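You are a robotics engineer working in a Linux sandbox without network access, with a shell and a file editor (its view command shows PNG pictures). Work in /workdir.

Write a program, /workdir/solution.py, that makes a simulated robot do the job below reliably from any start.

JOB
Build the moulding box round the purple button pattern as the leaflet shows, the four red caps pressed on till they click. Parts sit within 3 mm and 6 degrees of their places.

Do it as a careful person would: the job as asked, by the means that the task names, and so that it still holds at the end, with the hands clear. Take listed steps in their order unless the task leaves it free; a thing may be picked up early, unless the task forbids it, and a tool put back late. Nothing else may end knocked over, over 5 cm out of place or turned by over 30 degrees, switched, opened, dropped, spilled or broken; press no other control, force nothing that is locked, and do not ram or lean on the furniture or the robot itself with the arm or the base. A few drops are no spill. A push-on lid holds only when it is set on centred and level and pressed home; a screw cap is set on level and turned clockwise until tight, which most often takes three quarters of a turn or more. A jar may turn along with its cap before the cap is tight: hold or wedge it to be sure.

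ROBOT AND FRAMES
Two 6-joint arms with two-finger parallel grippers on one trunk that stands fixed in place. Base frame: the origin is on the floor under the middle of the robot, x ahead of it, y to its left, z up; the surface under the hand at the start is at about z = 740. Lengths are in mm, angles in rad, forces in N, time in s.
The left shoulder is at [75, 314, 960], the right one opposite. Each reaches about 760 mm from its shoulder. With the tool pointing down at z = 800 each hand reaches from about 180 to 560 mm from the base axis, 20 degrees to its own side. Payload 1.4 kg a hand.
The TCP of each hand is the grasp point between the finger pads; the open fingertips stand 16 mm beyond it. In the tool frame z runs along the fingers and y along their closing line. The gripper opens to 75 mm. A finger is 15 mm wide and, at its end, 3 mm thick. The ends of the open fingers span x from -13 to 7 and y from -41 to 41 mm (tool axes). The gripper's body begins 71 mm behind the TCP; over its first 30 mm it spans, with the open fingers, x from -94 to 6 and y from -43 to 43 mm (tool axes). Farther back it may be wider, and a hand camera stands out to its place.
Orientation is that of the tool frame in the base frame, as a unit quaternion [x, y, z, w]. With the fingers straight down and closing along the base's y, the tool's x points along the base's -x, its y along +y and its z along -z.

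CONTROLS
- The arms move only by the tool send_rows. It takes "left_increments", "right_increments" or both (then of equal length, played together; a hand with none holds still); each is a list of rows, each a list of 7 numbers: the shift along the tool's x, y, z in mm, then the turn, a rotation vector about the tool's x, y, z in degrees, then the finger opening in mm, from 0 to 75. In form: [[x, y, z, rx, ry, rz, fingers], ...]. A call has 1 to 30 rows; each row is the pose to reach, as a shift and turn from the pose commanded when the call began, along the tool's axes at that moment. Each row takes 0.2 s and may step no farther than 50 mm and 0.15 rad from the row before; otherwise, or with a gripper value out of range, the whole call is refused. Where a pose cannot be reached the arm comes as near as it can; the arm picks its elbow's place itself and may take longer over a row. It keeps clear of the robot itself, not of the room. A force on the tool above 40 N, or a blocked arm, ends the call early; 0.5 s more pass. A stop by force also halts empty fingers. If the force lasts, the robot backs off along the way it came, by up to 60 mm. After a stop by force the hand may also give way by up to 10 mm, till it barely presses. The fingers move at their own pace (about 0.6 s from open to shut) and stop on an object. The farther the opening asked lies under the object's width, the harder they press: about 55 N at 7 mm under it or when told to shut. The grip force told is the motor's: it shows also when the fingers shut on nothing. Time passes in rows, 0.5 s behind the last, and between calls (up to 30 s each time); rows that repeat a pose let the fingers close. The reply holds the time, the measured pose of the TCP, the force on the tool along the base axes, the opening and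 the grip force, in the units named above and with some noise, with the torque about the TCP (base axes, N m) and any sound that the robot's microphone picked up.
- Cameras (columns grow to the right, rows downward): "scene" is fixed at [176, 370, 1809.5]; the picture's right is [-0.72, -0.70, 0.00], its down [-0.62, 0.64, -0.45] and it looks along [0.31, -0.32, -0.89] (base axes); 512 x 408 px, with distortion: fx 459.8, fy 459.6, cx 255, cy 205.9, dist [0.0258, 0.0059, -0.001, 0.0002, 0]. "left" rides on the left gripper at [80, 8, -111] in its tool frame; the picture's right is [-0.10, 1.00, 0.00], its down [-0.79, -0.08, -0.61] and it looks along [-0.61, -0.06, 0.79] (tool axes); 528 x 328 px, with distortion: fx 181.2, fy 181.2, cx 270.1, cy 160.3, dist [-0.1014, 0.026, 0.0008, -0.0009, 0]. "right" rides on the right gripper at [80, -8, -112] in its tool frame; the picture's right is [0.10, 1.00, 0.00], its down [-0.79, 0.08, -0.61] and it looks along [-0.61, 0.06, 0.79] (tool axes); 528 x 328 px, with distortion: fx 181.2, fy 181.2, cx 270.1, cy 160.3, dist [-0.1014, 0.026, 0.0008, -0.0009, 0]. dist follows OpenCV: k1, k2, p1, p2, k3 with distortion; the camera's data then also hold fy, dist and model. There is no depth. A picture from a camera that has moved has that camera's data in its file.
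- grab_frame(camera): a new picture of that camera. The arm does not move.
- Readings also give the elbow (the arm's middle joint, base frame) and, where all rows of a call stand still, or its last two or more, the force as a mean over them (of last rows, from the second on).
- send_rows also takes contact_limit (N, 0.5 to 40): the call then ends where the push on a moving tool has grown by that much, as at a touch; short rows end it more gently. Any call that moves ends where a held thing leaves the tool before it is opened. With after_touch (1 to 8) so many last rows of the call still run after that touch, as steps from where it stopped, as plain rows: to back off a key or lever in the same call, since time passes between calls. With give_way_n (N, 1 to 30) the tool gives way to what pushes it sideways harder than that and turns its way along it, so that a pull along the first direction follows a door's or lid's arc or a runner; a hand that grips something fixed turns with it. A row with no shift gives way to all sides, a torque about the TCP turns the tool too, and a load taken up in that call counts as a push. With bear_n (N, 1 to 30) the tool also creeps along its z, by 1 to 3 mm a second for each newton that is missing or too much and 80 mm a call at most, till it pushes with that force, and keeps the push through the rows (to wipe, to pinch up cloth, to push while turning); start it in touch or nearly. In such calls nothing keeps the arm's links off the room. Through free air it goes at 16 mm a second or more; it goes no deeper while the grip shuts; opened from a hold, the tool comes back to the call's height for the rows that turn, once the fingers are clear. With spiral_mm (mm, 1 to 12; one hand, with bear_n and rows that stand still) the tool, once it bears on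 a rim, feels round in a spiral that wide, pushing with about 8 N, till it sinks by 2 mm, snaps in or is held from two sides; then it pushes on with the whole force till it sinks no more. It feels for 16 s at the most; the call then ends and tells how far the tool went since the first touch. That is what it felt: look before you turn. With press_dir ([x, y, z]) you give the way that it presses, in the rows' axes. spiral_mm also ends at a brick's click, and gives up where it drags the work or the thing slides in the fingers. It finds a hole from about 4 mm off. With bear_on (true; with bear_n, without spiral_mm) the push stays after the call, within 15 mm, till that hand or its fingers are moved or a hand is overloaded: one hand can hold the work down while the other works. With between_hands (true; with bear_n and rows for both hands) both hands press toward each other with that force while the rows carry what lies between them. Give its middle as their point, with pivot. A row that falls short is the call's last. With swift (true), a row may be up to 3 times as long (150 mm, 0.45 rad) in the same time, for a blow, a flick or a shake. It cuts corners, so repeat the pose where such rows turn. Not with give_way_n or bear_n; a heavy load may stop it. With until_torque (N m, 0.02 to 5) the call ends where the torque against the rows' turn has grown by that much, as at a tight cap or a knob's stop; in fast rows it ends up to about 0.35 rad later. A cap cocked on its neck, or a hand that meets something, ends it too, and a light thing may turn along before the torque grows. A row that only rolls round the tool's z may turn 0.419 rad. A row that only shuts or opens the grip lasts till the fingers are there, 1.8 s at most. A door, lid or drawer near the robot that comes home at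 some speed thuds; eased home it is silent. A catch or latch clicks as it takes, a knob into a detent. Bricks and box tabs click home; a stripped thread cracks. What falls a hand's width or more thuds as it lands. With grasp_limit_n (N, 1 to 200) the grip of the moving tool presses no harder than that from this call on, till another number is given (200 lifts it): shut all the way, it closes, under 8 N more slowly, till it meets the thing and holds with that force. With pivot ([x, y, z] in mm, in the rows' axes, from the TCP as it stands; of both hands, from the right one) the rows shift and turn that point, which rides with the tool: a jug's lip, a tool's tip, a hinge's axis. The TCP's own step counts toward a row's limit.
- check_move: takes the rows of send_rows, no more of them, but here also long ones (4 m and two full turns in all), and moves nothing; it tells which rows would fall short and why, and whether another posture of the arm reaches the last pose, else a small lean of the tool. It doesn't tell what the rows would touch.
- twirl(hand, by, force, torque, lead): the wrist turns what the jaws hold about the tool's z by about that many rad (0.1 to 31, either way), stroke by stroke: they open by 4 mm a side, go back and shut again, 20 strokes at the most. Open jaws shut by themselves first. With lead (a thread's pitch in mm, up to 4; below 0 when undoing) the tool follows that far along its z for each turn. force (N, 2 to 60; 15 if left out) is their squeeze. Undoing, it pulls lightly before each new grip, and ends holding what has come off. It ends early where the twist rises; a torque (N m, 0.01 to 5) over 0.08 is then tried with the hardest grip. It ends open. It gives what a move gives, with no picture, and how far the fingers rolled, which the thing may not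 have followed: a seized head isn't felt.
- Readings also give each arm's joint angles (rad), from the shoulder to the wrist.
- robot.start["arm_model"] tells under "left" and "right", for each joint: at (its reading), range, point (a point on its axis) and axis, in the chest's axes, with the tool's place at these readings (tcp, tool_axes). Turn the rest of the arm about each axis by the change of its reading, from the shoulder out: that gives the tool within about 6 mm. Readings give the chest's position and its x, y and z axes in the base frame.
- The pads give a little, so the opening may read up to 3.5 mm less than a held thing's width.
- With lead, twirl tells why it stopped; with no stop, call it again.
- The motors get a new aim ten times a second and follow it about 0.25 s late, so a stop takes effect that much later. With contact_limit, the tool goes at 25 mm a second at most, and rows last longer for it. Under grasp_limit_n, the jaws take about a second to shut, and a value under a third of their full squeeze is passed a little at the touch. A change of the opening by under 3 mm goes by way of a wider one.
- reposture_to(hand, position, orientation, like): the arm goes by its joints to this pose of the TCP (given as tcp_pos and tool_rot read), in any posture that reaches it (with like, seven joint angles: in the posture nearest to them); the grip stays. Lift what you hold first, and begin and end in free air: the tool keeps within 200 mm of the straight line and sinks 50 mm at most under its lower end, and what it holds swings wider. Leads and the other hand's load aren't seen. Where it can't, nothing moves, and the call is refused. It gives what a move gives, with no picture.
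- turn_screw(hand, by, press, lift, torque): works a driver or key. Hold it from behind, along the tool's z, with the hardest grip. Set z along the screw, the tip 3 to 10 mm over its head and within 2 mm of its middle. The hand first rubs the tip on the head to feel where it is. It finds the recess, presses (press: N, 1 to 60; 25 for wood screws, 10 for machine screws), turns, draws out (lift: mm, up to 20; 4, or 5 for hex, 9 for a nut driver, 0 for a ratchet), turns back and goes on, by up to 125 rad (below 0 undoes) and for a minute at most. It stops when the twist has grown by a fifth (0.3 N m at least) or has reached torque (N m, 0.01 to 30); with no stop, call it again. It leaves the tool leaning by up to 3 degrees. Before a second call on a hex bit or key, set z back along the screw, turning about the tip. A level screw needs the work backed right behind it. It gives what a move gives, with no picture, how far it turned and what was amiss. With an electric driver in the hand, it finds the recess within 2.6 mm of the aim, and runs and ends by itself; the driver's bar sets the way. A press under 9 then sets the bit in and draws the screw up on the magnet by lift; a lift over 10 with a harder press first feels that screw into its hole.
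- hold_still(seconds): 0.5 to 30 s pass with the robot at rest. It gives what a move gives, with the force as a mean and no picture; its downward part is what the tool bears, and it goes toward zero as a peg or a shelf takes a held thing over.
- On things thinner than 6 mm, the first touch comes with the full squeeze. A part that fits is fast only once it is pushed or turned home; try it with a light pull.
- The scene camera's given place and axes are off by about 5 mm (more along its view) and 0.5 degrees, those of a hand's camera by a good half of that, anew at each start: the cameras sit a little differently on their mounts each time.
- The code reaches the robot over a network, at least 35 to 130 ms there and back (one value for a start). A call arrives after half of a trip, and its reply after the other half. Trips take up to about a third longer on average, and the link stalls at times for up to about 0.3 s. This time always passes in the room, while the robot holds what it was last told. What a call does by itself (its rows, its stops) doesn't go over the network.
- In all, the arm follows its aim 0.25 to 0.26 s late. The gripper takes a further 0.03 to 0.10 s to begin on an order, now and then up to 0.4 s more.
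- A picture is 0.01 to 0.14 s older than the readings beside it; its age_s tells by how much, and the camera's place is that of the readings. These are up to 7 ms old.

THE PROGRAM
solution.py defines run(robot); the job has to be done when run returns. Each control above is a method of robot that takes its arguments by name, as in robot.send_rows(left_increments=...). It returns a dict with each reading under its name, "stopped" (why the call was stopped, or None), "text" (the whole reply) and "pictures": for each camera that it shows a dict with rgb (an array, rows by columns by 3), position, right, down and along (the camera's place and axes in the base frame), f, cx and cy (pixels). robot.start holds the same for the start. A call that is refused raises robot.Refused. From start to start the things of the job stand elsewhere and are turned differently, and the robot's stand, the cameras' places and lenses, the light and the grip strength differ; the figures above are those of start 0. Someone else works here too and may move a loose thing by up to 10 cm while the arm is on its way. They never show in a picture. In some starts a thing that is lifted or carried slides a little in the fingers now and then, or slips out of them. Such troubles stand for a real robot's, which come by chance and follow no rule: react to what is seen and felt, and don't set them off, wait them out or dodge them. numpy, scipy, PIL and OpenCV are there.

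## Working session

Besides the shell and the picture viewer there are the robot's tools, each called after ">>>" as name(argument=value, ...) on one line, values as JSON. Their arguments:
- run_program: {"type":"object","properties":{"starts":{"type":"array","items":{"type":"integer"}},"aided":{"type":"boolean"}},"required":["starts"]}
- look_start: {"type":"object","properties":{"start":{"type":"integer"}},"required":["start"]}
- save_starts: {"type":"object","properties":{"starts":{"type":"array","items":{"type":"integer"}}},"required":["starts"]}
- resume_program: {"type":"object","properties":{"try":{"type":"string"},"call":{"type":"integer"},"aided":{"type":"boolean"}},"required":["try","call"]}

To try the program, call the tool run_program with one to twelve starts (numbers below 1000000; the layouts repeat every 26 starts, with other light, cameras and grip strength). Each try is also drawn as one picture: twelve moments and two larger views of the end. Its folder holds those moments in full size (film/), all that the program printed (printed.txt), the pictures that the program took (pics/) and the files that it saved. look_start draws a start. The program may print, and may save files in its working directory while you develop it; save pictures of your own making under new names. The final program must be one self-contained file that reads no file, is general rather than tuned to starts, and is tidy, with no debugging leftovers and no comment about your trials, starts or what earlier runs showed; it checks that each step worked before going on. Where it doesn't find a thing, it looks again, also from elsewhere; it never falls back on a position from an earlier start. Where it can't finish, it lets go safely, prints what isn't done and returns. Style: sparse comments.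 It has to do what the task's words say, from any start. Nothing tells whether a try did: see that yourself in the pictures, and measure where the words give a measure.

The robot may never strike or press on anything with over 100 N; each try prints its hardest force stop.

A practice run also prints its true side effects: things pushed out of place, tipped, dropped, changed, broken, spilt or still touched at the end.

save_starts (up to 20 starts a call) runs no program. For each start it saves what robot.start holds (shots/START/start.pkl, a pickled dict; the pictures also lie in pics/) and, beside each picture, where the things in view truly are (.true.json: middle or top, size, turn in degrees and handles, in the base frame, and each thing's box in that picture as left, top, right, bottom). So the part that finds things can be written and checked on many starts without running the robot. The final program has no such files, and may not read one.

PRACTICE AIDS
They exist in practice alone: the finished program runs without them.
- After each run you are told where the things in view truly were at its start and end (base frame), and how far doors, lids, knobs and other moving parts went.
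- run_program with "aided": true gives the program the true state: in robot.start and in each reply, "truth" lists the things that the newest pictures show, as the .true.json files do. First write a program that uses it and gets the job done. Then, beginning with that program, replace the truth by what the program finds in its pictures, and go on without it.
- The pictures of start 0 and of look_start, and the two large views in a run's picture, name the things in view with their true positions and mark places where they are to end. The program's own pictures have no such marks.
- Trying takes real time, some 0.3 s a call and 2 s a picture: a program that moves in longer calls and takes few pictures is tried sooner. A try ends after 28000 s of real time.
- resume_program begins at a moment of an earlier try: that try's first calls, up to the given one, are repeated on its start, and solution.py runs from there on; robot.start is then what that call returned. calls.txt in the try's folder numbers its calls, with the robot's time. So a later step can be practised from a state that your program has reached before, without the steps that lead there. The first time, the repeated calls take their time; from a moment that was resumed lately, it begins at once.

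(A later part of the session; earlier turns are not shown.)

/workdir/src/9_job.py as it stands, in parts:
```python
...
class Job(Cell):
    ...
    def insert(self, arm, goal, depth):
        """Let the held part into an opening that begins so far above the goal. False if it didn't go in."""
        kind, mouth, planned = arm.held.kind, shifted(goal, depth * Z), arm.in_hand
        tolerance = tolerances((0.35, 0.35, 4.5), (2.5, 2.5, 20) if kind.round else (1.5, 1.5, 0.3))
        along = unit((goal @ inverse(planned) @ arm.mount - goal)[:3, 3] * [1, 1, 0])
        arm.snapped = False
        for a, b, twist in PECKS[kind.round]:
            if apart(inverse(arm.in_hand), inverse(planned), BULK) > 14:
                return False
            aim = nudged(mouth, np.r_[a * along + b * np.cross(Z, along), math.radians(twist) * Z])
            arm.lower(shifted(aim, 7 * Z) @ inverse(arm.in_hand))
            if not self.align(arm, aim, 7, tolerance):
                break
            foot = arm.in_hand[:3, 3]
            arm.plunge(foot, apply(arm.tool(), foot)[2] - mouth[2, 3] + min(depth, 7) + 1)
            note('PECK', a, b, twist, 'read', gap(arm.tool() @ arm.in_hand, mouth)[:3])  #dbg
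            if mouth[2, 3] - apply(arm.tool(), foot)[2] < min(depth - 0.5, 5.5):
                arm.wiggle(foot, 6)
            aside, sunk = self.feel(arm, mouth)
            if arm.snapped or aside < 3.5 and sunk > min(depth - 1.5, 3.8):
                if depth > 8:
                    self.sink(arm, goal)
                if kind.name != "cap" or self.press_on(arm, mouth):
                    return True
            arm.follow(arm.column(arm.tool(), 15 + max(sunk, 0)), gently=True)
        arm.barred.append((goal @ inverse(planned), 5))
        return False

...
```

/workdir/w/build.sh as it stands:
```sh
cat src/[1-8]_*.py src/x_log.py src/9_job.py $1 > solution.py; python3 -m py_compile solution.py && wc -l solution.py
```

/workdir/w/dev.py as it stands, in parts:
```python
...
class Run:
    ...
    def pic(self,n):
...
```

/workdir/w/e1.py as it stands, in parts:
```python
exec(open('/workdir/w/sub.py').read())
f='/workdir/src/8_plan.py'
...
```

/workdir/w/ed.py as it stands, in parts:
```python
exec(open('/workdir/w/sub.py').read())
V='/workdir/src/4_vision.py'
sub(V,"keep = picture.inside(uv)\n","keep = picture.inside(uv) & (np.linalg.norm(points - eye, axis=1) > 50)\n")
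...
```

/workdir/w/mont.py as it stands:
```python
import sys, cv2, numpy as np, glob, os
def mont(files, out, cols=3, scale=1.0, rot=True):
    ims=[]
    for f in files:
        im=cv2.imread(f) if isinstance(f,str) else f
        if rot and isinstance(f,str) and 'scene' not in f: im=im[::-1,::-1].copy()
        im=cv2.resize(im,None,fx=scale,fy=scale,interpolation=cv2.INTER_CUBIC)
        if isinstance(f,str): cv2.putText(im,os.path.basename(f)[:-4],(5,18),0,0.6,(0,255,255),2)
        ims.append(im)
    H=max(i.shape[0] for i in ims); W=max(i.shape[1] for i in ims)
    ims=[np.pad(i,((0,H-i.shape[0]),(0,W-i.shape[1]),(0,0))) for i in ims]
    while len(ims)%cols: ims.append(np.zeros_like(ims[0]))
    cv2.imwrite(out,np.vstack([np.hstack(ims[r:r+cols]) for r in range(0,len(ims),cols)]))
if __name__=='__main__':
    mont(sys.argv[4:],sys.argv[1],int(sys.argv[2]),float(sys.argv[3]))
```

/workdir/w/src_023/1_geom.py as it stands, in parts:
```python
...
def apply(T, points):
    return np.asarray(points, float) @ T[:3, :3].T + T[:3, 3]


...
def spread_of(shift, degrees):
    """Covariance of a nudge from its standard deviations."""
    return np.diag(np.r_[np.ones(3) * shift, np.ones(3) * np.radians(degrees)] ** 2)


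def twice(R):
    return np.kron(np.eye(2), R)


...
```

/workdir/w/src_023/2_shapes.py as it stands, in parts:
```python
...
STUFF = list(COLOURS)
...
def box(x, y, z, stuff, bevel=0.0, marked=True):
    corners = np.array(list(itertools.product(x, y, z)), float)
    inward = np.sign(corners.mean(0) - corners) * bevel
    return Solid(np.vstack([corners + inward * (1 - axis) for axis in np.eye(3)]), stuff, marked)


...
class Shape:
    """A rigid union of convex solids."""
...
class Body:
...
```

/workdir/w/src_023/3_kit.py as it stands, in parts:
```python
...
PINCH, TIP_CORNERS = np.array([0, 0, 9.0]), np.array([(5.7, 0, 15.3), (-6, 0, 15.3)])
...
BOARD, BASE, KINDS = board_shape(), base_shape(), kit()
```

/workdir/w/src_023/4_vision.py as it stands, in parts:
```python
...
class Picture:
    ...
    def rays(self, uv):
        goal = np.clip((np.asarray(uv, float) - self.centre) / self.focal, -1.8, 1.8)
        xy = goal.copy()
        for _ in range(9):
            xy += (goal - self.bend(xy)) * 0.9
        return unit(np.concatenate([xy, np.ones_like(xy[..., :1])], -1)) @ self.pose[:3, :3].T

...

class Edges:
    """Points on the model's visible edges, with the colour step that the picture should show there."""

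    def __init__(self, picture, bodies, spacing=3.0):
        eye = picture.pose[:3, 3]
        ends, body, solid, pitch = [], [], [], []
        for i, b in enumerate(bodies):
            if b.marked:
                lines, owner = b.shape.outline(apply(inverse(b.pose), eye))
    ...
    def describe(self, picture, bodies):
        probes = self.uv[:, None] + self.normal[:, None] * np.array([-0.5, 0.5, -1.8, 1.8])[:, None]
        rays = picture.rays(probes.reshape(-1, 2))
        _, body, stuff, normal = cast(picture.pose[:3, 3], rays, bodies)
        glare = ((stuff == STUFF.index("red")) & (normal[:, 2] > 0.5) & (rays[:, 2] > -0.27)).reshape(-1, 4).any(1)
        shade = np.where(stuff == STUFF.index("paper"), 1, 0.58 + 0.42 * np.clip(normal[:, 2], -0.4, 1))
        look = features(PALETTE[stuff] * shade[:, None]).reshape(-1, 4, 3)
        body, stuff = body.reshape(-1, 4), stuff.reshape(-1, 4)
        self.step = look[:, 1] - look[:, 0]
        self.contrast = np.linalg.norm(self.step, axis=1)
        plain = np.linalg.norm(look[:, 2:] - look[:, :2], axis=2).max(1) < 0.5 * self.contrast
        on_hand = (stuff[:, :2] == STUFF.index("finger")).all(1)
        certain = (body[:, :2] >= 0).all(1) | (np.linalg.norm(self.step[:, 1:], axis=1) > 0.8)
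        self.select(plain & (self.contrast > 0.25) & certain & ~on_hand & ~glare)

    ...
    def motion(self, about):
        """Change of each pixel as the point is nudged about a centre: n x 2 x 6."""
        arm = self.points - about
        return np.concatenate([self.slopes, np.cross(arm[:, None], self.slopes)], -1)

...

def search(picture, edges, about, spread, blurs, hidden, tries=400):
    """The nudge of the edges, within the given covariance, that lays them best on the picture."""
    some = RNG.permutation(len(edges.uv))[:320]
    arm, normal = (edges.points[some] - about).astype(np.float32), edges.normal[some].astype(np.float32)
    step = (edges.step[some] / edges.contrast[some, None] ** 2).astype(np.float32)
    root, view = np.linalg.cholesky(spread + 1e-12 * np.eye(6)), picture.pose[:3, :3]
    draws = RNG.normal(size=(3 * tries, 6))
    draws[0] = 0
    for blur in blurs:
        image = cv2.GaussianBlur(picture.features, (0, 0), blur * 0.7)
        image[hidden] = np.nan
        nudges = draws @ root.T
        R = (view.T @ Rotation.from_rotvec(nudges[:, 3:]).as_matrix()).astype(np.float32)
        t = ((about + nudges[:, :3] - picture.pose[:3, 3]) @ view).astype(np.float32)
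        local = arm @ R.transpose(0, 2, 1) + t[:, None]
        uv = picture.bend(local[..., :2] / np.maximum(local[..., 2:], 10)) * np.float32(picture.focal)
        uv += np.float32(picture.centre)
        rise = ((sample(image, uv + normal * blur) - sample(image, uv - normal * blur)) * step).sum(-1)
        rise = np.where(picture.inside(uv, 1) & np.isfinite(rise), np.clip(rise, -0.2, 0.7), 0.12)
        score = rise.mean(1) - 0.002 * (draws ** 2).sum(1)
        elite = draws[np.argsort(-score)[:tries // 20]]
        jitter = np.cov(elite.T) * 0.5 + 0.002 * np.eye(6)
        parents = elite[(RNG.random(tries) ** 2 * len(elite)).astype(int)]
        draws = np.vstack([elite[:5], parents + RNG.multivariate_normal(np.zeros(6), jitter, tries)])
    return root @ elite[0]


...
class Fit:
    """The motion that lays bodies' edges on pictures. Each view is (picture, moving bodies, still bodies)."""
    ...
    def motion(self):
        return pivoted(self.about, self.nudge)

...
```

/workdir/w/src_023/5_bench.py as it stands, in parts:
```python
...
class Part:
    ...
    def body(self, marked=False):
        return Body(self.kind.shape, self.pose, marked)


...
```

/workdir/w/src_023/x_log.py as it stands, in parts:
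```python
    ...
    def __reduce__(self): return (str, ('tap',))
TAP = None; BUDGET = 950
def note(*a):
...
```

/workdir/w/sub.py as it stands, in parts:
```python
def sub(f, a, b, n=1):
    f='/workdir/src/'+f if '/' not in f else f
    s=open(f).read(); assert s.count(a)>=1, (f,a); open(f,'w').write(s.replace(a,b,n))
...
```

```bash
cd /workdir; cat src/8_plan.py; cat w/s.sh w/r.sh w/pk.py w/v3.py
```

```text
# ---------------------------------------------------------------- planning

BULK = np.array([(0, 0, 0), (-94, 0, -65), (95, 0, -100), (-41, -85, -166), (-41, 85, -166), (-125, 0, -166)], float)
CHEST = (885, 930), (183, 130)  # at two heights, how far ahead of the robot's middle the hand must stay


def rocked(tools, pivots, ways, slants=1.0):
    """Each tool pose raised, turned across and about its closing line and twisted, in each way: ways x poses."""
    closing = tools[..., :3, 1]
    rises, rolls, pitches, twists = (np.reshape(column, (-1,) + (1,) * closing.ndim) for column in np.transpose(ways))
    vectors = np.radians(rolls * slants * unit(np.cross(Z, closing)) + pitches * closing)
    R = Rotation.from_rotvec((twists * Z + 0 * closing).reshape(-1, 3), True) * Rotation.from_rotvec(vectors.reshape(-1, 3))
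    R = R.as_matrix().reshape(vectors.shape + (3,))
    motions = np.zeros(vectors.shape[:-1] + (4, 4))
    motions[..., :3, :3], motions[..., 3, 3] = R, 1
    motions[..., :3, 3] = pivots - (R @ pivots[..., None])[..., 0] + rises * Z
    return motions @ tools


def reach_cost(arm, tools, rise, leniency=0.0, fussy=0.3, slope=0.45):
    """What speaks against these tool poses and those just above them; infinite out of reach."""
    cost = np.full(tools.shape[:-2], np.inf)
    usable = (tools[..., 2, 2] < -0.3) & (np.abs(tools[..., 2, 1]) < slope)
    low = tools[usable]
    high = low.copy()
    high[:, 2, 3] += np.broadcast_to(rise, usable.shape)[usable]
    q = arm.rough_joints(low)
    slack = np.minimum(arm.kin.slack(q), arm.kin.slack(arm.rough_joints(high)) + 0.02) + leniency
    cost[usable] = np.where(slack > 0.08, (np.maximum(0.22 - slack, 0) / 0.07) ** 2, np.inf) + 3 * (1 + low[:, 2, 2])
    cost[usable] += fussy * (np.maximum(1.15 - q[:, 2], 0) / 0.25) ** 2
    bulk = placed(inverse(arm.calibration.stand) @ low, BULK)
    ahead = (bulk[..., 0] - np.interp(bulk[..., 2], *CHEST)).min(1)
    cost[usable] += np.where(ahead > 0, np.maximum(15 - ahead, 0) / 6, np.inf)
    for pose, penalty in arm.barred:
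        near = np.linalg.norm(placed(low, BULK) - apply(pose, BULK), axis=-1).max(1) < 45
        cost[usable] += np.where(near, penalty, 0)
    return cost


def tightness(room):
    return np.where(room > 0, 2.5 * np.exp(-np.abs(room) / 1.5), np.inf)


def room_cost(arm, tools, opening, ground, leniency=0.0):
    hand, needed = hand_points(round(opening))
    rooms = []
    for some in np.array_split(tools, 1 + len(tools) // 100):
        points = placed(some, hand)
        near_robot = (apply(inverse(arm.calibration.stand), points)[..., 0] < 130) & (points[..., 2] < 50)
        rooms.append((np.where(near_robot, -9, ground.clearance(points)) - needed).min(-1))
    return tightness(np.concatenate(rooms) + leniency)


def sight_line(arm):
    return PINCH + (arm.mount[:3, 3] - PINCH) * np.linspace(0.15, 0.75, 12)[:, None]


def sight_cost(arm, tools, ground):
    """What speaks against poses at which something stands between the camera and the fingertips."""
    return 3 * np.clip(1 - ground.clearance(placed(tools, sight_line(arm))).min(-1) / 8, 0, 1.5)


def cheapest(arm, tools, cost, openings, ground, leniency=0.0):
    """Of several tool poses for each grasp (ways x grasps), the best one that has room, and its cost."""
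    tools, cost = tools.reshape(-1, len(openings), 4, 4), cost.reshape(-1, len(openings))
    finite = np.isfinite(cost)
    tried = finite & (cost.argsort(0).argsort(0) < 2000 // max(finite.any(0).sum(), 1) + 3)
    total = np.full(cost.shape, np.inf)
    for opening in np.unique(openings):
        some = tried & (openings == opening)
        total[some] = cost[some] + room_cost(arm, tools[some], opening, ground, leniency)
    total[tried] += sight_cost(arm, tools[tried], ground)
    return tools[total.argmin(0), np.arange(len(openings))], total.min(0)


def takings(arm, part, ground, twists=(0,)):
    """For each grasp, the tool pose that takes the part where it lies, and the cost.

    With a twist the jaws, wide open, stand across the part at that angle and turn it as they shut.
    """
    kind = part.kind
    grasps, widths, costs, slants = kind.grasps
    tools = (part.pose @ kind.spins[:None if kind.round else 1])[:, None] @ grasps
    ways = np.array(list(itertools.product([0], [0] if kind.round else np.linspace(-1, 1, 9), [0], twists)))
    tools = rocked(tools, tools[..., :3, :3] @ PINCH + tools[..., :3, 3], ways, slants[:, None])
    shares, twisted = np.abs(ways.T[[1, 3], :, None, None])
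    aslant = (shares * slants) ** 2 * 3 / np.maximum(slants, 8) ** 2 + shares * slants / 8 + twisted / 15
    cost = reach_cost(arm, tools, 25) + aslant + 4 * tools[..., 2, 1] ** 2 + costs
    if any(twists):
        cost[..., np.abs(grasps[:, 0, 1]) > 0.5] = np.inf
        return cheapest(arm, tools, cost, 0 * widths + 75, Ground([part.body()], ground))
    return cheapest(arm, tools, cost, widths + 7, ground)


def seatings(arm, kind, seat, grasps, widths, ground, leniency=0.0):
    """For each grasp, the tool pose at which the part is let go in its seat, and the cost."""
    ways, costs = kind.lets * [1.0, 1, 1, 0], kind.lets[:, 3, None, None]
    ways[:, 0] += np.abs(kind.points[:, 1]).max() * np.sin(np.radians(np.hypot(ways[:, 1], ways[:, 2])))
    tools = rocked((seat @ kind.spins)[:, None] @ grasps, seat[:3, 3], ways)
    cost = reach_cost(arm, tools, (kind.entry + 5 - kind.lets[:, 0])[:, None, None], leniency / 30, 1.0)
    too_flat = (np.maximum(tools[..., 2, 2] + 0.62, 0) / 0.06) ** 2
    return cheapest(arm, tools, 1.5 * cost + costs + too_flat, widths + 4, ground, leniency)


def set_downs(kind, ground):
    """Poses in which a part can be left to wait, their costs, and for each the poses that it then counts as."""
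    spots = np.array(list(itertools.product(range(-170, 101, 15), range(-340, 341, 15), [0])))
    around = np.array([turn(Z, a) @ X * r for a in range(0, 360, 12) for r in np.linspace(0, kind.radius + 12, 9)])
    near, far = (ground.height.ravel()[ground.cells(spots[:, None] + around * s)] for s in (1, 1 + 45 / kind.radius))
    taken = (np.abs(near) > 0.5).mean(1)
    free, crowding, chosen = taken == taken.min(), (far > 10).mean(1) + 20 * taken, []
    for i in np.argsort(crowding + RNG.random(len(spots)) / 50):
        if free[i] and all(norm(spots[i] - spots[k]) > 55 for k in chosen):
            chosen.append(i)
    flat = Ground([Body(Shape([box((-99, 99), (-99, 99), (TABLE, 0), "board")]))])
    rests = [(np.eye(4), {"pin": 4, "short wall": 6, "notched wall": 6}.get(kind.name, 0))]
    if kind.round:
        lying = angle(settled(kind, frame(R=turn(Y, -90)) @ frame(-kind.middle), flat)[:3, 2], Z)
        tilts = [(-lying, 2)] + [(-14, 1.5), (14, 1.5)] * (kind.name != "pin")
        rests += [(dropped(kind, frame(R=turn(Y, tilt)), flat), cost) for tilt, cost in tilts]
    elif kind.name in RACKS:
        rests += [(dropped(kind, frame(R=turn(X, tilt)) @ frame(-kind.middle), flat), 9) for tilt in (-90, 90)]
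    options = []
    for i in chosen[:20]:
        upright = len(options) + np.arange(24)
        for (pose, cost), yaw in itertools.product(rests, range(0, 360, 15)):
            alike = upright if kind.round and pose[2, 2] > 0.9 else np.full(24, len(options))
            options.append((frame(spots[i], turn(Z, yaw)) @ pose, cost + 6 * crowding[i], alike))
    for (x, half), y, yaw in itertools.product(RAILS, range(-90, 91, 15), (-90, 90)) if kind.name in RACKS else ():
        pose, overlap = frame((x, RACK_Y + y, 0), turn(Z, yaw)), half + kind.points[:, 0].max() - abs(y)
        if overlap > 20 and ground.lift(apply(pose, kind.points * [1.1, 0, 1])) < 0.5:
            options.append((pose, abs(y) / 60, np.full(24, len(options))))
    return tuple(map(np.array, zip(*options)))


def clear_of(kind, pose, points):
    return (kind.shape.clearance(apply(inverse(pose), points), 9) > 7).all()


def meetings(arm):
    """Tool poses, high over the near side of the bench, in which an arm can hold a part out to the other."""
    inward = -1 if arm.side == "left" else 1
    choices = itertools.product((390, 450), range(0, 121, 20), range(15, 61, 15), range(-180, 180, 15))
    return arm.calibration.stand @ np.array([frame((x, 0, 950), tool_down(inward * azimuth, lean, roll))
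                                             for x, azimuth, lean, roll in choices])


def hands_apart(tools, openings, other_opening):
    """The room between a hand at the origin and others, while each comes in or draws back along its fingers."""
    shape = Shape(finger_solids(other_opening) + [PALM] + WRIST.solids)
    rooms = []
    for tool, opening in zip(tools, openings):
        points = apply(tool, hand_points(round(opening))[0][::3])
        rooms.append(shape.clearance(np.vstack([points, points - 30 * tool[:3, 2], points + 30 * Z]), 20).min())
    return np.array(rooms)


class Route:
    """The cheapest way to bring a part to its seat, with set-downs for a new grasp or the other arm if need be.

    With no seat, any set-down that keeps clear of the given points will do. With regrasp, a set-down comes first.
    A wall that has fallen flat can't be stood up by one hand, so it is passed to the other in the air.
    """

    HOP, DEAR = 6.0, 20.0

    def __init__(self, arms, part, ground, seat=None, keep_clear=np.zeros((0, 3)), regrasp=False):
        self.arms, self.part, self.kind, self.ground = arms, part, part.kind, ground
        self.seat, self.keep_clear, self.regrasp = seat, keep_clear, regrasp
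        grasps, widths = self.kind.grasps[:2]
        self.direct = np.array([np.inf * widths if seat is None else seatings(arm, self.kind, seat, grasps, widths, ground)[1]
                                for arm in arms])

    def stops(self):
        """The set-down poses, the cost of going on from each, and the cost of going on with each arm and grasp."""
        kind, (grasps, widths, grip_costs, _) = self.kind, self.kind.grasps
        poses, base, alike = set_downs(kind, self.ground)
        table = np.full((len(self.arms), len(poses), len(grasps)), np.inf, np.float32)
        hands = [hand_points(round(width + 7)) for width in widths]
        for up in np.unique(poses[:, 2].round(3), axis=0):
            floor = tightness(np.array([(points @ (up @ g)[:3] + up @ g[:, 3] - needed).min()
                                        for g, (points, needed) in zip(grasps, hands)]))
            rows, columns = np.flatnonzero((poses[:, 2].round(3) == up).all(1)), np.flatnonzero(np.isfinite(floor))
            for (k, arm), some in itertools.product(enumerate(self.arms), np.array_split(rows, 8)):
                table[k][np.ix_(some, columns)] = reach_cost(arm, poses[some, None] @ grasps[columns], 25) + floor[columns]
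        if self.seat is None:
            onward = np.where([clear_of(kind, pose, self.keep_clear) for pose in poses], base, np.inf)
            return poses, onward, (table + onward[:, None]).min(1)
        via = np.inf
        for _ in range(3):
            onward = (table + (np.minimum(self.direct, via) + grip_costs)[:, None]).min((0, 2))[alike].min(1) + base + self.HOP
            via = (table + onward[:, None]).min(1)
        return poses, onward, via if self.regrasp else np.minimum(self.direct, via)

    def first_grasp(self, ground=None):
        """(cost, arm, tool pose, index of the grasp) with which to begin."""
        fallen = self.kind.name in RACKS and self.part.pose[2, 2] < 0.7
        tools, costs = map(np.array, zip(*[takings(arm, self.part, ground or self.ground) for arm in self.arms]))
        if self.kind.name == "bridge" and (costs + self.direct).min() > 5:
            for k, arm in enumerate(self.arms):
                others, twisted = takings(arm, self.part, ground or self.ground, (-40, -20, 20, 40))
                tools[k][twisted < costs[k]], costs[k] = others[twisted < costs[k]], np.minimum(costs[k], twisted)
        total = costs + self.direct
        if self.regrasp or total.min() > costs.min() + self.HOP + 2:
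            total = costs + self.stops[2]
        for k, grasp in np.transpose(np.unravel_index(np.argsort(costs, None)[:6 * fallen], costs.shape)):
            if costs[k, grasp] + self.DEAR < total.min():
                passed = self.handover(self.arms[k], *(column[grasp] for column in self.kind.grasps[:2]))[0]
                total[k, grasp] = min(total[k, grasp], costs[k, grasp] + passed)
        k, grasp = np.unravel_index(total.argmin(), total.shape)
        return total[k, grasp], self.arms[k], tools[k, grasp], grasp

    def release(self, arm, grasp, width):
        """(cost, tool pose, whether that is the seat) for the part as it is held."""
        best = (np.inf, self.part.pose @ grasp, False)
        if self.seat is not None and not self.regrasp:
            tools, costs = seatings(arm, self.kind, self.seat, grasp[None], np.array([width]), self.ground, 1.0)
            best = (costs[0], tools[0], True) if np.isfinite(costs[0]) else best
        if best[0] > self.HOP + 4:
            poses, onward, _ = self.stops
            spins = heading(grasp[:3, 1]) + np.array([-90, 90]) if self.kind.round else [0]
            tools = np.concatenate([poses @ frame(R=turn(Z, -spin)) @ grasp for spin in spins])
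            cost = reach_cost(arm, tools, 25, 0.03) + np.tile(onward, len(spins))
            some = np.argsort(cost)[:300]
            cost = cost[some] + room_cost(arm, tools[some], width + 7, self.ground, 1.0)
            if cost.min() < best[0] - 2:
                best = (cost.min(), tools[some[cost.argmin()]], False)
        return best

    def handover(self, giver, grasp, width):
        """(cost, the giver's tool pose, index of the other arm's grasp) for passing on the part as it is held."""
        k, (grasps, widths, grip_costs, _) = int(giver is self.arms[0]), self.kind.grasps
        others, onward = inverse(grasp) @ grasps, self.stops[2][k] + 2 * grip_costs
        usable = np.flatnonzero(np.isfinite(onward) & (others[:, 2, 2] < 0.55))
        room = hands_apart(others[usable], widths[usable] + 20, width + 12)
        usable, room = usable[room > 5], room[room > 5]
        tools = meetings(giver)
        cost = reach_cost(giver, tools, 0, slope=1)
        tools, cost = tools[cost < 5], cost[cost < 5]
        if not len(usable) or not len(tools):
            return np.inf, None, None
        takers = tools[:, None] @ others[usable]
        facing = np.sign(apply(self.arms[k].calibration.stand, self.arms[k].kin.base)[1] - tools[0, 1, 3])
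        cost = cost[:, None] + reach_cost(self.arms[k], takers, 0, slope=1) + onward[usable] + (20 - room) / 5
        cost[(takers[..., 1, 2] * facing > -0.15) | (tools[:, None, 1, 2] * facing < 0.15)] = np.inf
        i, j = np.unravel_index(cost.argmin(), cost.shape)
        return cost[i, j] + 2 * self.HOP, tools[i], usable[j]


def next_route(arms, bench, parts, seat):
    """The route to take next: that of a part astray on the base, of one for the seat, or of another that is in its way."""
    for part in bench.standing():
        if part.seat is None and (np.abs(part.middle[:2]) < (85, 100)).all():
            route = Route(arms, part, bench.ground(part), seat if part in parts else None, regrasp=True)
            if np.isfinite(route.first_grasp()[0]):
                return route
    options = []
    for part in parts:
        route = Route(arms, part, bench.ground(part), seat)
        options.append((route.first_grasp()[0], len(options), route))
    for _, _, route in options[:] if min(options)[0] > 9 else ():
        part = route.part
        near = [p for p in bench.standing(part) if p.seat is None and norm(p.middle - part.middle) < 130 + p.kind.radius]
        near = sorted(near, key=lambda p: norm(p.middle - part.middle) - p.kind.radius)[:4]
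        for group in [*itertools.combinations(near, 1), *itertools.combinations(near[:3], 2)]:
            if Route.HOP * len(group) + 2 > min(options)[0]:
                break
            cost, arm, tool, grasp = route.first_grasp(bench.ground(part, *group))
            cost += Route.HOP * len(group)
            if cost < min(options)[0]:
                hand = apply(tool, np.vstack([hand_points(round(part.kind.grasps.widths[grasp] + 10))[0], sight_line(arm)]))
                if not any(clear_of(other.kind, other.pose, hand) for other in group):
                    asides = [Route(arms, other, bench.ground(other), None, hand) for other in group]
                    costs = [aside.first_grasp()[0] for aside in asides]
                    options.append((cost + sum(costs) / 2, len(options), asides[np.argmin(costs)]))
    return min(options)[2] if np.isfinite(min(options)[0]) else None
awk -F'[][ ]' -v a=${2:-0} -v b=${3:-99999} '$2>=a && $2<=b' runs/$1/trace.txt | grep -E "=====|FETCH|DELIVER|PECK|FEEL|CHECK|TEXT|DROPPED|gone|found|shut|Error|Trouble|SLID|unfitted|UNSEATED|NO ROUTE|INSPECT|STUDY|HANDOVER|offered|TOSS" | cut -c1-170
awk -F'[][ ]' -v a=${2:-0} -v b=${3:-99999} '$2>=a && $2<=b' runs/$1/trace.txt | grep -vE "${4:-xxxx}" | cut -c1-${5:-130}
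import sys,re,glob,collections
T=collections.defaultdict(list)
for f in sum((sorted(glob.glob(f'/workdir/runs/{a}*/trace.txt')) for a in sys.argv[1:]),[]):
    kind=None; cur=None; s=f.split('start')[1].split('/')[0]
    for l in open(f):
        m=re.search(r'FETCH (\D+) (left|right)',l)
        if m: kind=m.group(1); side=m.group(2)[0]
        if 'DELIVER' in l:
            cur=None
            if 'True' in l:
                cur=[s,side,round(float(l.split('lean')[1].split()[0])),0,'']; T[kind].append(cur)
        if 'PECK' in l and cur: cur[3]+=1
        if 'CHECK' in l and cur: cur[4]='+'
        if 'UNSEATED' in l and cur: cur[4]='U'
for k,v in T.items():
    v=[c for c in v if c[3]]
    print(k,len(v),'first:',sum(c[3]==1 and c[4]=='+' for c in v),' others:',' '.join(f'{s}{h}/{l}°:{n}{e}' for s,h,l,n,e in v if n!=1 or e!='+'))
"""v3.py scale half cols run:call[:p|o|b] ..."""
exec(open('/workdir/w/dev.py').read())
s,half,cols=map(int,sys.argv[1:4]); ims=[]; R={}
for a in sys.argv[4:]:
    name,n,*m=a.split(':'); m=m[0] if m else 'b'
    if name not in R: R={name:Run(name)}
    for o in ([False] if 'p' in m else [True] if 'o' in m else [False,True]): ims.append(R[name].view(int(n),s,half,None,o,'h' in m))
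mont(ims,'/workdir/w/a.png',cols)
```

```bash
cd /workdir; python3 w/v3.py 3 70 4 028_start78:56 028_start78:58 028_start88:58 028_start96:58; sh w/r.sh 028_start78 45 75 "settle|kick" 150
```

```text
[46 79s] look left q 0.96 744 [-0.02  0.01  0.02  0.01  0.02 -0.04] sd [0.17 0.15 0.12 0.02 0.05 0.03]
[46 79s] locate pattern 2 0.97 [-0.1   0.03  0.02  0.11  0.01  0.01] [-145.64  251.97    7.68] 0.31
[46 79s] relief 1.72
[49 82s] shut 0.98 53.30 54
[50 82s] look left q 0.94 755 [ 0.05  0.23  0.55 -0.    0.09 -0.07] sd [0.21 0.18 0.15 0.03 0.06 0.03]
[50 82s] gauge 0.95 1.00 99 [ 0.78 -0.13 -1.2   0.47 -0.45 -0.09]
[52 84s] look left q 0.98 835 [-0.44  0.21  0.25  0.03  0.14 -0.01] sd [0.2  0.16 0.16 0.03 0.05 0.03]
[52 84s] gauge 0.92 1.00 132 [-0.07 -0.07 -0.34  0.38 -1.22 -0.03]
[52 84s] DELIVER True [ 0.   0.  15.3] tilt 0.00 lean 7.26 depth 4.70
[56 95s] look left q 0.96 580 [-0.4   0.54  1.3  -0.57 -0.36  0.04] sd [0.25 0.16 0.07 0.07 0.09 0.03]
[56 95s] gauge 0.78 0.78 144 [-0.16 -0.04  0.31 -0.11  0.15 -0.07]
[56 95s]   wide 0.77 0.77 143 [-0.16 -0.01  0.4  -0.29  0.16 -0.07]
[58 96s] look left q 0.94 630 [ 0.17 -0.02  0.4  -0.04 -0.04 -0.  ] sd [0.16 0.12 0.05 0.06 0.06 0.02]
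[58 96s] gauge 0.86 0.95 144 [-0.17 -2.4   1.46  0.63  0.24  0.07]
[58 96s] ALIGN [ 3.3   0.84  4.48 -1.15 -0.88 -0.05]
[63 101s] look left q 0.96 623 [-0.87 -0.8  -1.01  0.07  0.06 -0.12] sd [0.14 0.1  0.06 0.05 0.05 0.02]
[63 101s] gauge 0.72 0.67 122 [ 0.01  0.   -0.02  0.17  0.15  0.23]
[63 101s]   wide 0.74 0.86 136 [-0.42  4.03 -0.16 -6.11 -0.05 -0.47]
[63 101s]   refutes 49 0.63 44 0.30
[63 101s] ALIGN [-1.69 -2.62  1.5   0.27 -0.04 -0.32]
[68 105s] look left q 0.95 607 [ 1.07  1.08  0.25  0.03 -0.02  0.2 ] sd [0.13 0.09 0.06 0.04 0.05 0.02]
[68 105s] gauge 0.95 0.99 142 [-0.16 -0.34  0.65 -0.15  0.1  -0.03]
[68 105s] ALIGN [ 1.01  1.61  0.48  1.22 -0.31  0.46]
[75 111s] look left q 0.96 624 [ 0.35  0.08 -0.25 -0.   -0.08  0.02] sd [0.12 0.08 0.05 0.04 0.05 0.02]
[75 111s] gauge 0.92 0.95 145 [-0.17 -1.54  1.34  0.6   0.23  0.01]
[75 111s] ALIGN [ 0.48  1.02  0.23 -0.13 -0.33  0.  ]
```

View /workdir/w/a.png

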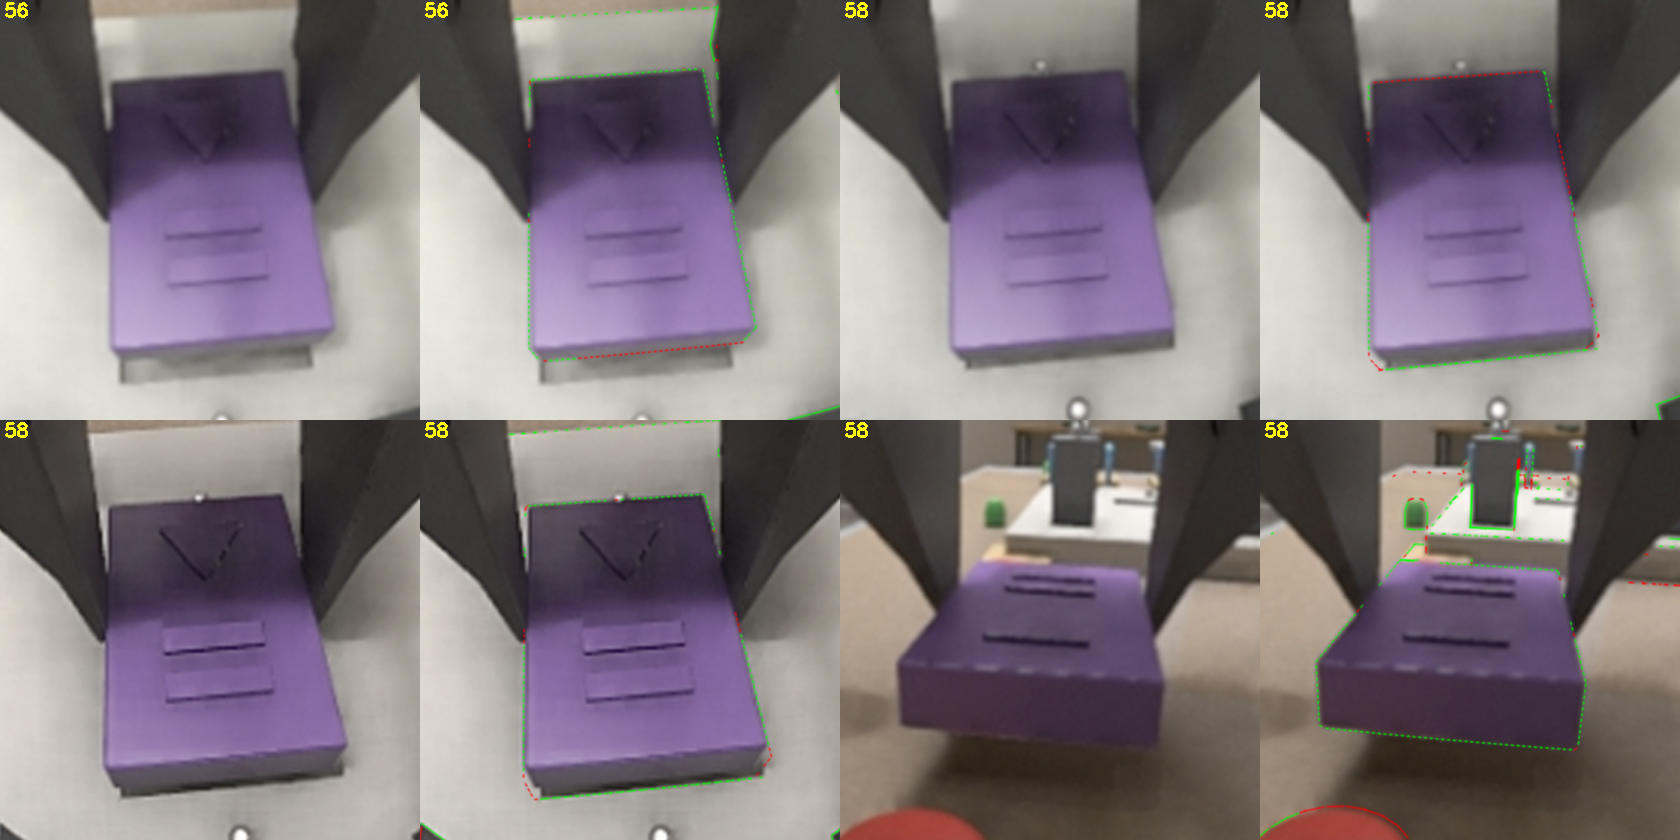

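```bash
cd /workdir; cat w/dev.py w/sub.py; ls -la runs/02[3-8]*/log.pkl; ls w/*.py | tr '\n' ' '
```

```text
import pickle, sys, time, glob, json, os
sys.path.insert(0,'/workdir/w')
for f in sorted(glob.glob('/workdir/src/[1-9x]*_*.py'), key=lambda f: f.replace('x_log', '8x')):
    if '/ex' not in f: exec(compile(open(f).read(),f,'exec'))
np.set_printoptions(precision=2,suppress=True,linewidth=200)
def shots(run):
    L=pickle.load(open(f'/workdir/runs/{run}/log.pkl','rb')); out=[]
    K={h:Kinematics(L[0]['arm_model'][h],L[0]['chest position']) for h in SIDES}
    mount={h:inverse(K[h].pose(K[h].joints_of(L[0],h)))@Picture(L[0]['pictures'][h]).read for h in SIDES}
    for r in L:
        if 'time_s' in r: last=r
        for c,d in r['pictures'].items():
            p=Picture(d); p.cam=c; p.reply=last; p.tag=r['tag']; p.truth=r.get('truth'); p.data=d
            if c!='scene': p.width=last[c+'_width']; p.mount=mount[c]; p.kin=K[c]; p.q=K[c].joints_of(last,c); p.qc=r.get('qc',{}).get(c)
            out.append(p)
    return out
def overlay(p,bodies,s=3,at=None,half=60,gamma=0.8,flip=True):
    E=Edges(p,bodies,2); off,ok=E.find(p,2)
    im=cv2.resize((255*(np.clip(p.raw,0,255)/255)**gamma).astype(np.uint8)[:,:,::-1],None,fx=s,fy=s,interpolation=cv2.INTER_CUBIC)
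    for i,(u,t) in enumerate(zip(E.uv,E.tangent)):
        c=(0,255,0) if ok[i] and abs(off[i])<0.7 else (0,0,255)
        a,b=((u+0.5+k*0.5*t)*s-0.5 for k in (-1,1))
        cv2.line(im,tuple(int(v*16) for v in a),tuple(int(v*16) for v in b),c,1,cv2.LINE_AA,4)
    if at is not None: im=cv2.getRectSubPix(im,(2*half*s,2*half*s),tuple(float(round(v)) for v in p.pixels(np.array(at,float))*s))
    return im[::-1,::-1].copy() if flip and p.size[0]>520 else im
from mont import mont
LAY=pickle.load(open('/workdir/w/layouts.pkl','rb'))
def origin_of(th): return np.array(min([t['centre'] for t in th if 'notched' in t['name']]))-[30,245,24]
def kind_of(name):
    n=name.split()
    return KINDS.get(n[-1]) or (KINDS[n[0]+' wall'] if n[-1]=='wall' else None)
def true_parts(i):
    th=LAY[i%26]; b=origin_of(th); out=[]
    for t in th:
        k=kind_of(t['name'])
        if k is None: continue
        c=np.array(t['centre'])-b; R=turn(Z,t['yaw']+(90 if k.name=='bridge' else 0)); h=k.shape.corners[:,2].max()/2
        if t['tilt']>50: R=turn(Z,40*i)@turn(X,90)
        elif t['tilt']>10: R=turn(X if abs(c[1])>360 else -Y,t['tilt'])
        p=Part(k,frame(c,R)@frame((0,0,-h))); p.tilt=t['tilt']; out.append(p)
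    return b,out
class Run:
    def __init__(self,name):
        self.log,self.kept=pickle.load(open(f'/workdir/runs/{name}/log.pkl','rb')); self.name=name
        self.first=0
        for f in glob.glob(f'/workdir/runs/{name}/first_*'): self.first=int(f.split('_')[-1])
    def pic(self,n):
        k=self.kept.get(n); r=self.log[n-self.first][2]; d=list(r['pictures'].values())[0]
        if k is None: return Picture(d)
        p=Picture(d,k['balance'] if k['balance'] is not None else (1,1,1)); p.pose=k['pose']; p.k=k; p.truth=r.get('truth')
        if k['side']:
            p.tool=k.get('true_tool',k['tool']); p.robot=[Body(hand_shape(round(2*k['opening'])),p.tool)]
            p.held=k['held'] and Body(KINDS[k['held'][0]].shape,p.tool@k['held'][1],True)
        else: p.held=None
        p.parts=[Body(KINDS[n].shape,T,True) for n,T,s in k['parts'] if T is not None]
        p.names=[n for n,T,s in k['parts'] if T is not None]
        return p
    def view(self,n,s=3,half=70,at=None,over=True,hand=False):
        p=self.pic(n)
        if n not in self.kept: return cv2.resize(np.uint8(p.raw)[:,:,::-1],None,fx=s,fy=s)
        B=[Body(BOARD,marked=True),Body(BASE,marked=True)]+p.parts+[Body(b.shape,b.pose,hand) for b in p.robot]+([p.held] if p.held else [])
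        if at is None and half: at=apply(p.tool,[0,0,22])
        if over: im=overlay(p,B,s,at,half)
        else:
            im=cv2.resize((255*(np.clip(p.raw,0,255)/255)**0.8).astype(np.uint8)[:,:,::-1],None,fx=s,fy=s,interpolation=cv2.INTER_CUBIC)
            if at is not None: im=cv2.getRectSubPix(im,(2*half*s,2*half*s),tuple(float(round(v)) for v in p.pixels(np.array(at,float))*s))
            im=im[::-1,::-1].copy() if p.size[0]>520 else im
        cv2.putText(im,str(n),(4,16),0,0.6,(0,255,255),2); return im
def sub(f, a, b, n=1):
    f='/workdir/src/'+f if '/' not in f else f
    s=open(f).read(); assert s.count(a)>=1, (f,a); open(f,'w').write(s.replace(a,b,n))
def between(f, a, b, new):
    f='/workdir/src/'+f if '/' not in f else f
    s=open(f).read(); i=s.index(a); j=s.index(b,i) if b else len(s); open(f,'w').write(s[:i]+new+s[j:])
-rw-r--r-- 1 agent agent  2171582 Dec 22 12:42 runs/024_start84/log.pkl
-rw-r--r-- 1 agent agent  2188825 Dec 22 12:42 runs/024_start88/log.pkl
-rw-r--r-- 1 agent agent  2034162 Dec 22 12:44 runs/025_start96/log.pkl
-rw-r--r-- 1 agent agent  1805607 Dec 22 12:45 runs/026_start96/log.pkl
-rw-r--r-- 1 agent agent  1964405 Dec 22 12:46 runs/027_start96/log.pkl
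-rw-r--r-- 1 agent agent 24335578 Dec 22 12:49 runs/028_start78/log.pkl
-rw-r--r-- 1 agent agent 24385513 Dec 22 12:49 runs/028_start88/log.pkl
-rw-r--r-- 1 agent agent 34148689 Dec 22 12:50 runs/028_start96/log.pkl
w/a1.py w/a2.py w/a3.py w/ba.py w/c1.py w/d1.py w/d2.py w/d3.py w/d4.py w/dev.py w/dims.py w/dims2.py w/e1.py w/e10.py w/e11.py w/e12.py w/e13.py w/e14.py w/e15.py w/e16.py w/e2.py w/e3.py w/e4.py w/e5.py w/e6.py w/e7.py w/e8.py w/e9.py w/ed.py w/ed1.py w/ed2.py w/f1.py w/f2.py w/f3.py w/f4.py w/fit0.py w/fric.py w/g1.py w/g2.py w/j1.py w/l1.py w/l2.py w/m1.py w/models0.py w/mont.py w/o1.py w/p1.py w/p2.py w/p3.py w/p4.py w/pk.py w/plot.py w/q1.py w/reach.py w/sl.py w/sub.py w/t.py w/t1.py w/t2.py w/t3.py w/t4.py w/t5.py w/t6.py w/t7.py w/v.py w/v2.py w/v3.py w/v4.py w/v5.py 
```

```bash
cd /workdir; cat > w/g3.py <<'E'
exec(open('/workdir/w/dev.py').read())
import inspect
src=open('/workdir/src/4_vision.py').read()
def variant(lim):
    s=src[src.index('class Edges'):src.index('def search')]
    s=s.replace("        shade = np.where","        glare |= ((stuff == STUFF.index('purple')) & (np.abs(normal[:, 2]) < 0.3) & ((normal * rays).sum(1) > -%f)).reshape(-1, 4)[:, 2:].any(1) & (stuff == STUFF.index('plate')).reshape(-1, 4).any(1)\n        shade = np.where"%lim)
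    exec(s,globals())
kind=KINDS['pattern']; relief=kind.shape.solids[1:]
plain=Shape([box((-39.75,39.75),(-26.75,26.75),(0,15.8),'purple')]+relief)
for name in sys.argv[1:]:
    R=Run(name); ns=[n for n,k in R.kept.items() if k['held'] and k['held'][0]=='pattern']
    anchor=None
    for i,n in enumerate(ns):
        p=R.pic(n)
        if anchor is None or n-ns[i-1]>12: anchor=R.kept[ns[i+1]]['held'][1]
        out=[]
        for lim,shape in ((-2,kind.shape),(0.45,kind.shape),(0.45,plain),(-2,plain)):
            variant(lim)
            tool=p.tool; Rr=twice(tool[:3,:3]); body=Body(shape,tool@anchor,True)
            still=[Body(BOARD),Body(BASE)]+[Body(b.shape,b.pose) for b in p.parts]+p.robot[:1]
            f=Fit([(p,[body],still)],apply(tool,PINCH),Rr@spread_of((0.7,0.25,0.7),(0.8,0.6,0.8))@Rr.T,(3,2,2))
            d=(f.motion@body.pose-body.pose)[:3,3]
            out.append(f'{f.quality:.2f} {f.support:.2f} {d[0]:5.1f}{d[1]:5.1f}{d[2]:5.1f}')
        print(name[-2:],n,' | '.join(out))
E
python3 w/g3.py 028_start78 028_start88 028_start96
```

```text
78 50 0.98 1.00   0.4  0.0 -0.9 | 0.98 1.00   0.4  0.0 -0.9 | 0.97 0.95   0.3  0.0 -0.8 | 0.97 0.95   0.3  0.0 -0.8
78 52 0.90 1.00   0.1  0.0 -0.2 | 0.90 1.00   0.1  0.0 -0.2 | 0.91 0.96   0.1  0.0 -0.1 | 0.91 0.96   0.1  0.0 -0.1
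78 56 0.78 0.81  -0.2 -0.3  0.4 | 0.98 0.98  -0.2 -0.3  0.4 | 0.97 0.83  -0.2 -0.0  0.2 | 0.81 0.67  -0.2 -0.1  0.3
78 58 0.87 0.94  -0.3 -2.4  1.9 | 0.91 0.98  -0.1 -0.5  0.6 | 0.93 0.87  -0.2 -0.1  0.3 | 0.74 0.71  -0.2 -0.1  0.3
78 63 0.59 0.73   0.1 -0.3  0.2 | 0.93 0.99   0.1 -0.1 -0.1 | 0.90 0.80   0.1  0.3 -0.3 | 0.74 0.64   0.1  0.2 -0.2
78 68 0.94 0.98  -0.2 -0.6  0.7 | 0.93 0.99  -0.2 -0.5  0.6 | 0.94 0.85  -0.2 -0.1  0.4 | 0.94 0.87  -0.2 -0.5  0.9
78 75 0.92 0.95  -0.3 -1.6  1.5 | 0.95 0.98  -0.1 -0.5  0.6 | 0.94 0.85  -0.2 -0.1  0.4 | 0.77 0.69  -0.2 -0.2  0.5
78 80 0.98 0.99  -0.2 -0.6  0.6 | 0.98 0.99  -0.2 -0.6  0.6 | 0.94 0.86  -0.2 -0.2  0.5 | 0.95 0.85  -0.2 -0.4  0.7
88 50 0.99 0.99   0.1  0.1 -0.1 | 0.99 0.99   0.1  0.1 -0.1 | 0.96 0.98   0.1  0.1  0.0 | 0.96 0.98   0.1  0.1  0.0
88 52 0.99 0.99   0.1 -0.1 -0.2 | 0.99 0.99   0.1 -0.1 -0.2 | 0.98 0.99   0.1 -0.0 -0.0 | 0.98 0.99   0.1 -0.0 -0.0
88 56 0.78 1.00  -0.1 -0.3  1.1 | 1.00 1.00  -0.1 -0.2  1.0 | 1.00 0.88  -0.2  0.0  0.9 | 0.83 0.90  -0.2 -0.1  1.0
88 58 0.91 0.94  -0.2 -2.6  2.2 | 1.00 1.00  -0.1 -0.3  1.2 | 1.00 0.88  -0.1 -0.1  1.0 | 0.80 0.91  -0.2 -0.2  1.1
88 67 0.68 0.97   0.0  0.0  0.5 | 0.96 0.99   0.0  0.1  0.5 | 0.93 0.82   0.1  0.5  0.2 | 0.74 0.85   0.0  0.3  0.5
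88 71 0.97 0.99  -0.2 -0.8  1.3 | 0.98 1.00  -0.1 -0.3  1.2 | 0.99 0.87  -0.2 -0.1  1.1 | 0.86 0.91  -0.2 -0.4  1.3
88 75 0.76 0.99  -0.2 -0.4  1.2 | 1.00 1.00  -0.1 -0.3  1.2 | 0.99 0.84  -0.2 -0.1  1.1 | 0.82 0.88  -0.2 -0.2  1.1
88 85 0.97 0.99  -0.2 -0.5  1.2 | 0.98 1.00  -0.2 -0.3  1.1 | 0.99 0.91  -0.2 -0.1  1.0 | 0.98 0.96  -0.3 -0.6  1.4
96 51 0.93 0.96   0.2  0.0 -0.0 | 0.93 0.96   0.2  0.0 -0.0 | 0.92 0.95   0.5  0.1 -0.0 | 0.92 0.95   0.5  0.1 -0.0
96 53 0.90 0.95  -0.0  0.0  0.0 | 0.90 0.95  -0.0  0.0  0.0 | 0.90 0.95   0.1  0.0 -0.0 | 0.90 0.95   0.1  0.0 -0.0
96 57 0.98 0.99  -0.1 -0.2 -0.1 | 0.98 0.99  -0.1 -0.2 -0.1 | 0.93 0.91  -0.1  0.1 -0.2 | 0.93 0.91  -0.1  0.1 -0.2
96 58 0.98 0.99  -0.1 -0.1 -0.1 | 0.98 0.99  -0.1 -0.1 -0.1 | 0.93 0.93  -0.1  0.1 -0.1 | 0.93 0.93  -0.1  0.1 -0.1
96 60 0.98 0.98  -0.1 -0.2 -0.1 | 0.98 0.98  -0.1 -0.2 -0.1 | 0.93 0.93  -0.1  0.1 -0.1 | 0.93 0.93  -0.1  0.1 -0.1
96 62 0.98 0.99  -0.1 -0.1 -0.0 | 0.98 0.99  -0.1 -0.1 -0.0 | 0.93 0.95  -0.1  0.2 -0.1 | 0.93 0.95  -0.1  0.2 -0.1
96 78 0.98 1.00   0.0 -0.2 -0.1 | 0.98 1.00   0.0 -0.2 -0.1 | 0.97 0.99  -0.0  0.2 -0.1 | 0.97 0.99  -0.0  0.2 -0.1
96 80 0.97 0.98   0.0  0.0 -0.0 | 0.97 0.98   0.0  0.0 -0.0 | 0.84 0.93   0.0  0.0 -0.2 | 0.84 0.93   0.0  0.0 -0.2
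96 85 0.95 0.99  -0.1 -0.2  0.3 | 0.95 0.99  -0.1 -0.2  0.3 | 0.74 0.77  -0.1  0.2 -0.2 | 0.74 0.77  -0.1  0.2 -0.2
96 87 0.95 0.99  -0.0 -0.0  0.2 | 0.95 0.99  -0.0 -0.0  0.2 | 0.86 0.85  -0.0  0.2 -0.0 | 0.86 0.85  -0.0  0.2 -0.0
96 96 0.95 0.98  -0.1 -0.0  0.1 | 0.95 0.98  -0.1 -0.0  0.1 | 0.85 0.80  -0.1  0.1 -0.1 | 0.85 0.80  -0.1  0.1 -0.1
96 99 0.95 1.00  -0.1 -0.0  0.2 | 0.95 1.00  -0.1 -0.0  0.2 | 0.80 0.79   0.0 -0.2  0.0 | 0.80 0.79   0.0 -0.2  0.0
```

```bash
cd /workdir; cat > w/t.py <<'E'
exec(open('/workdir/w/sub.py').read())
sub('4_vision.py','''        glare = ((stuff == STUFF.index("red")) & (normal[:, 2] > 0.5) & (rays[:, 2] > -0.27)).reshape(-1, 4).any(1)
''','''        red, purple, plate = (stuff == STUFF.index(name) for name in ("red", "purple", "plate"))
        glare, mirroring, on_plate = np.reshape([red & (normal[:, 2] > 0.5) & (rays[:, 2] > -0.27),
                                                 purple & (np.abs(normal[:, 2]) < 0.3) & ((normal * rays).sum(1) > -0.45),
                                                 plate], (3, -1, 4))
        glossy = glare.any(1) | mirroring[:, 2:].any(1) & on_plate.any(1)
''')
sub('4_vision.py','~on_hand & ~glare)','~on_hand & ~glossy)')
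sub('9_job.py','sunk > min(depth - 1.5, 3.8)','sunk > min(depth - 1.8, 3.8)')
E
python3 w/t.py; python3 - <<'E'
import numpy as np
print(np.reshape([np.zeros(0,bool)]*3,(3,-1,4)).shape)
E
sed -i 's/BUDGET = 950/BUDGET = 1300/' src/x_log.py; sh w/build.sh
```

```text
(3, 0, 4)
2418 solution.py
```

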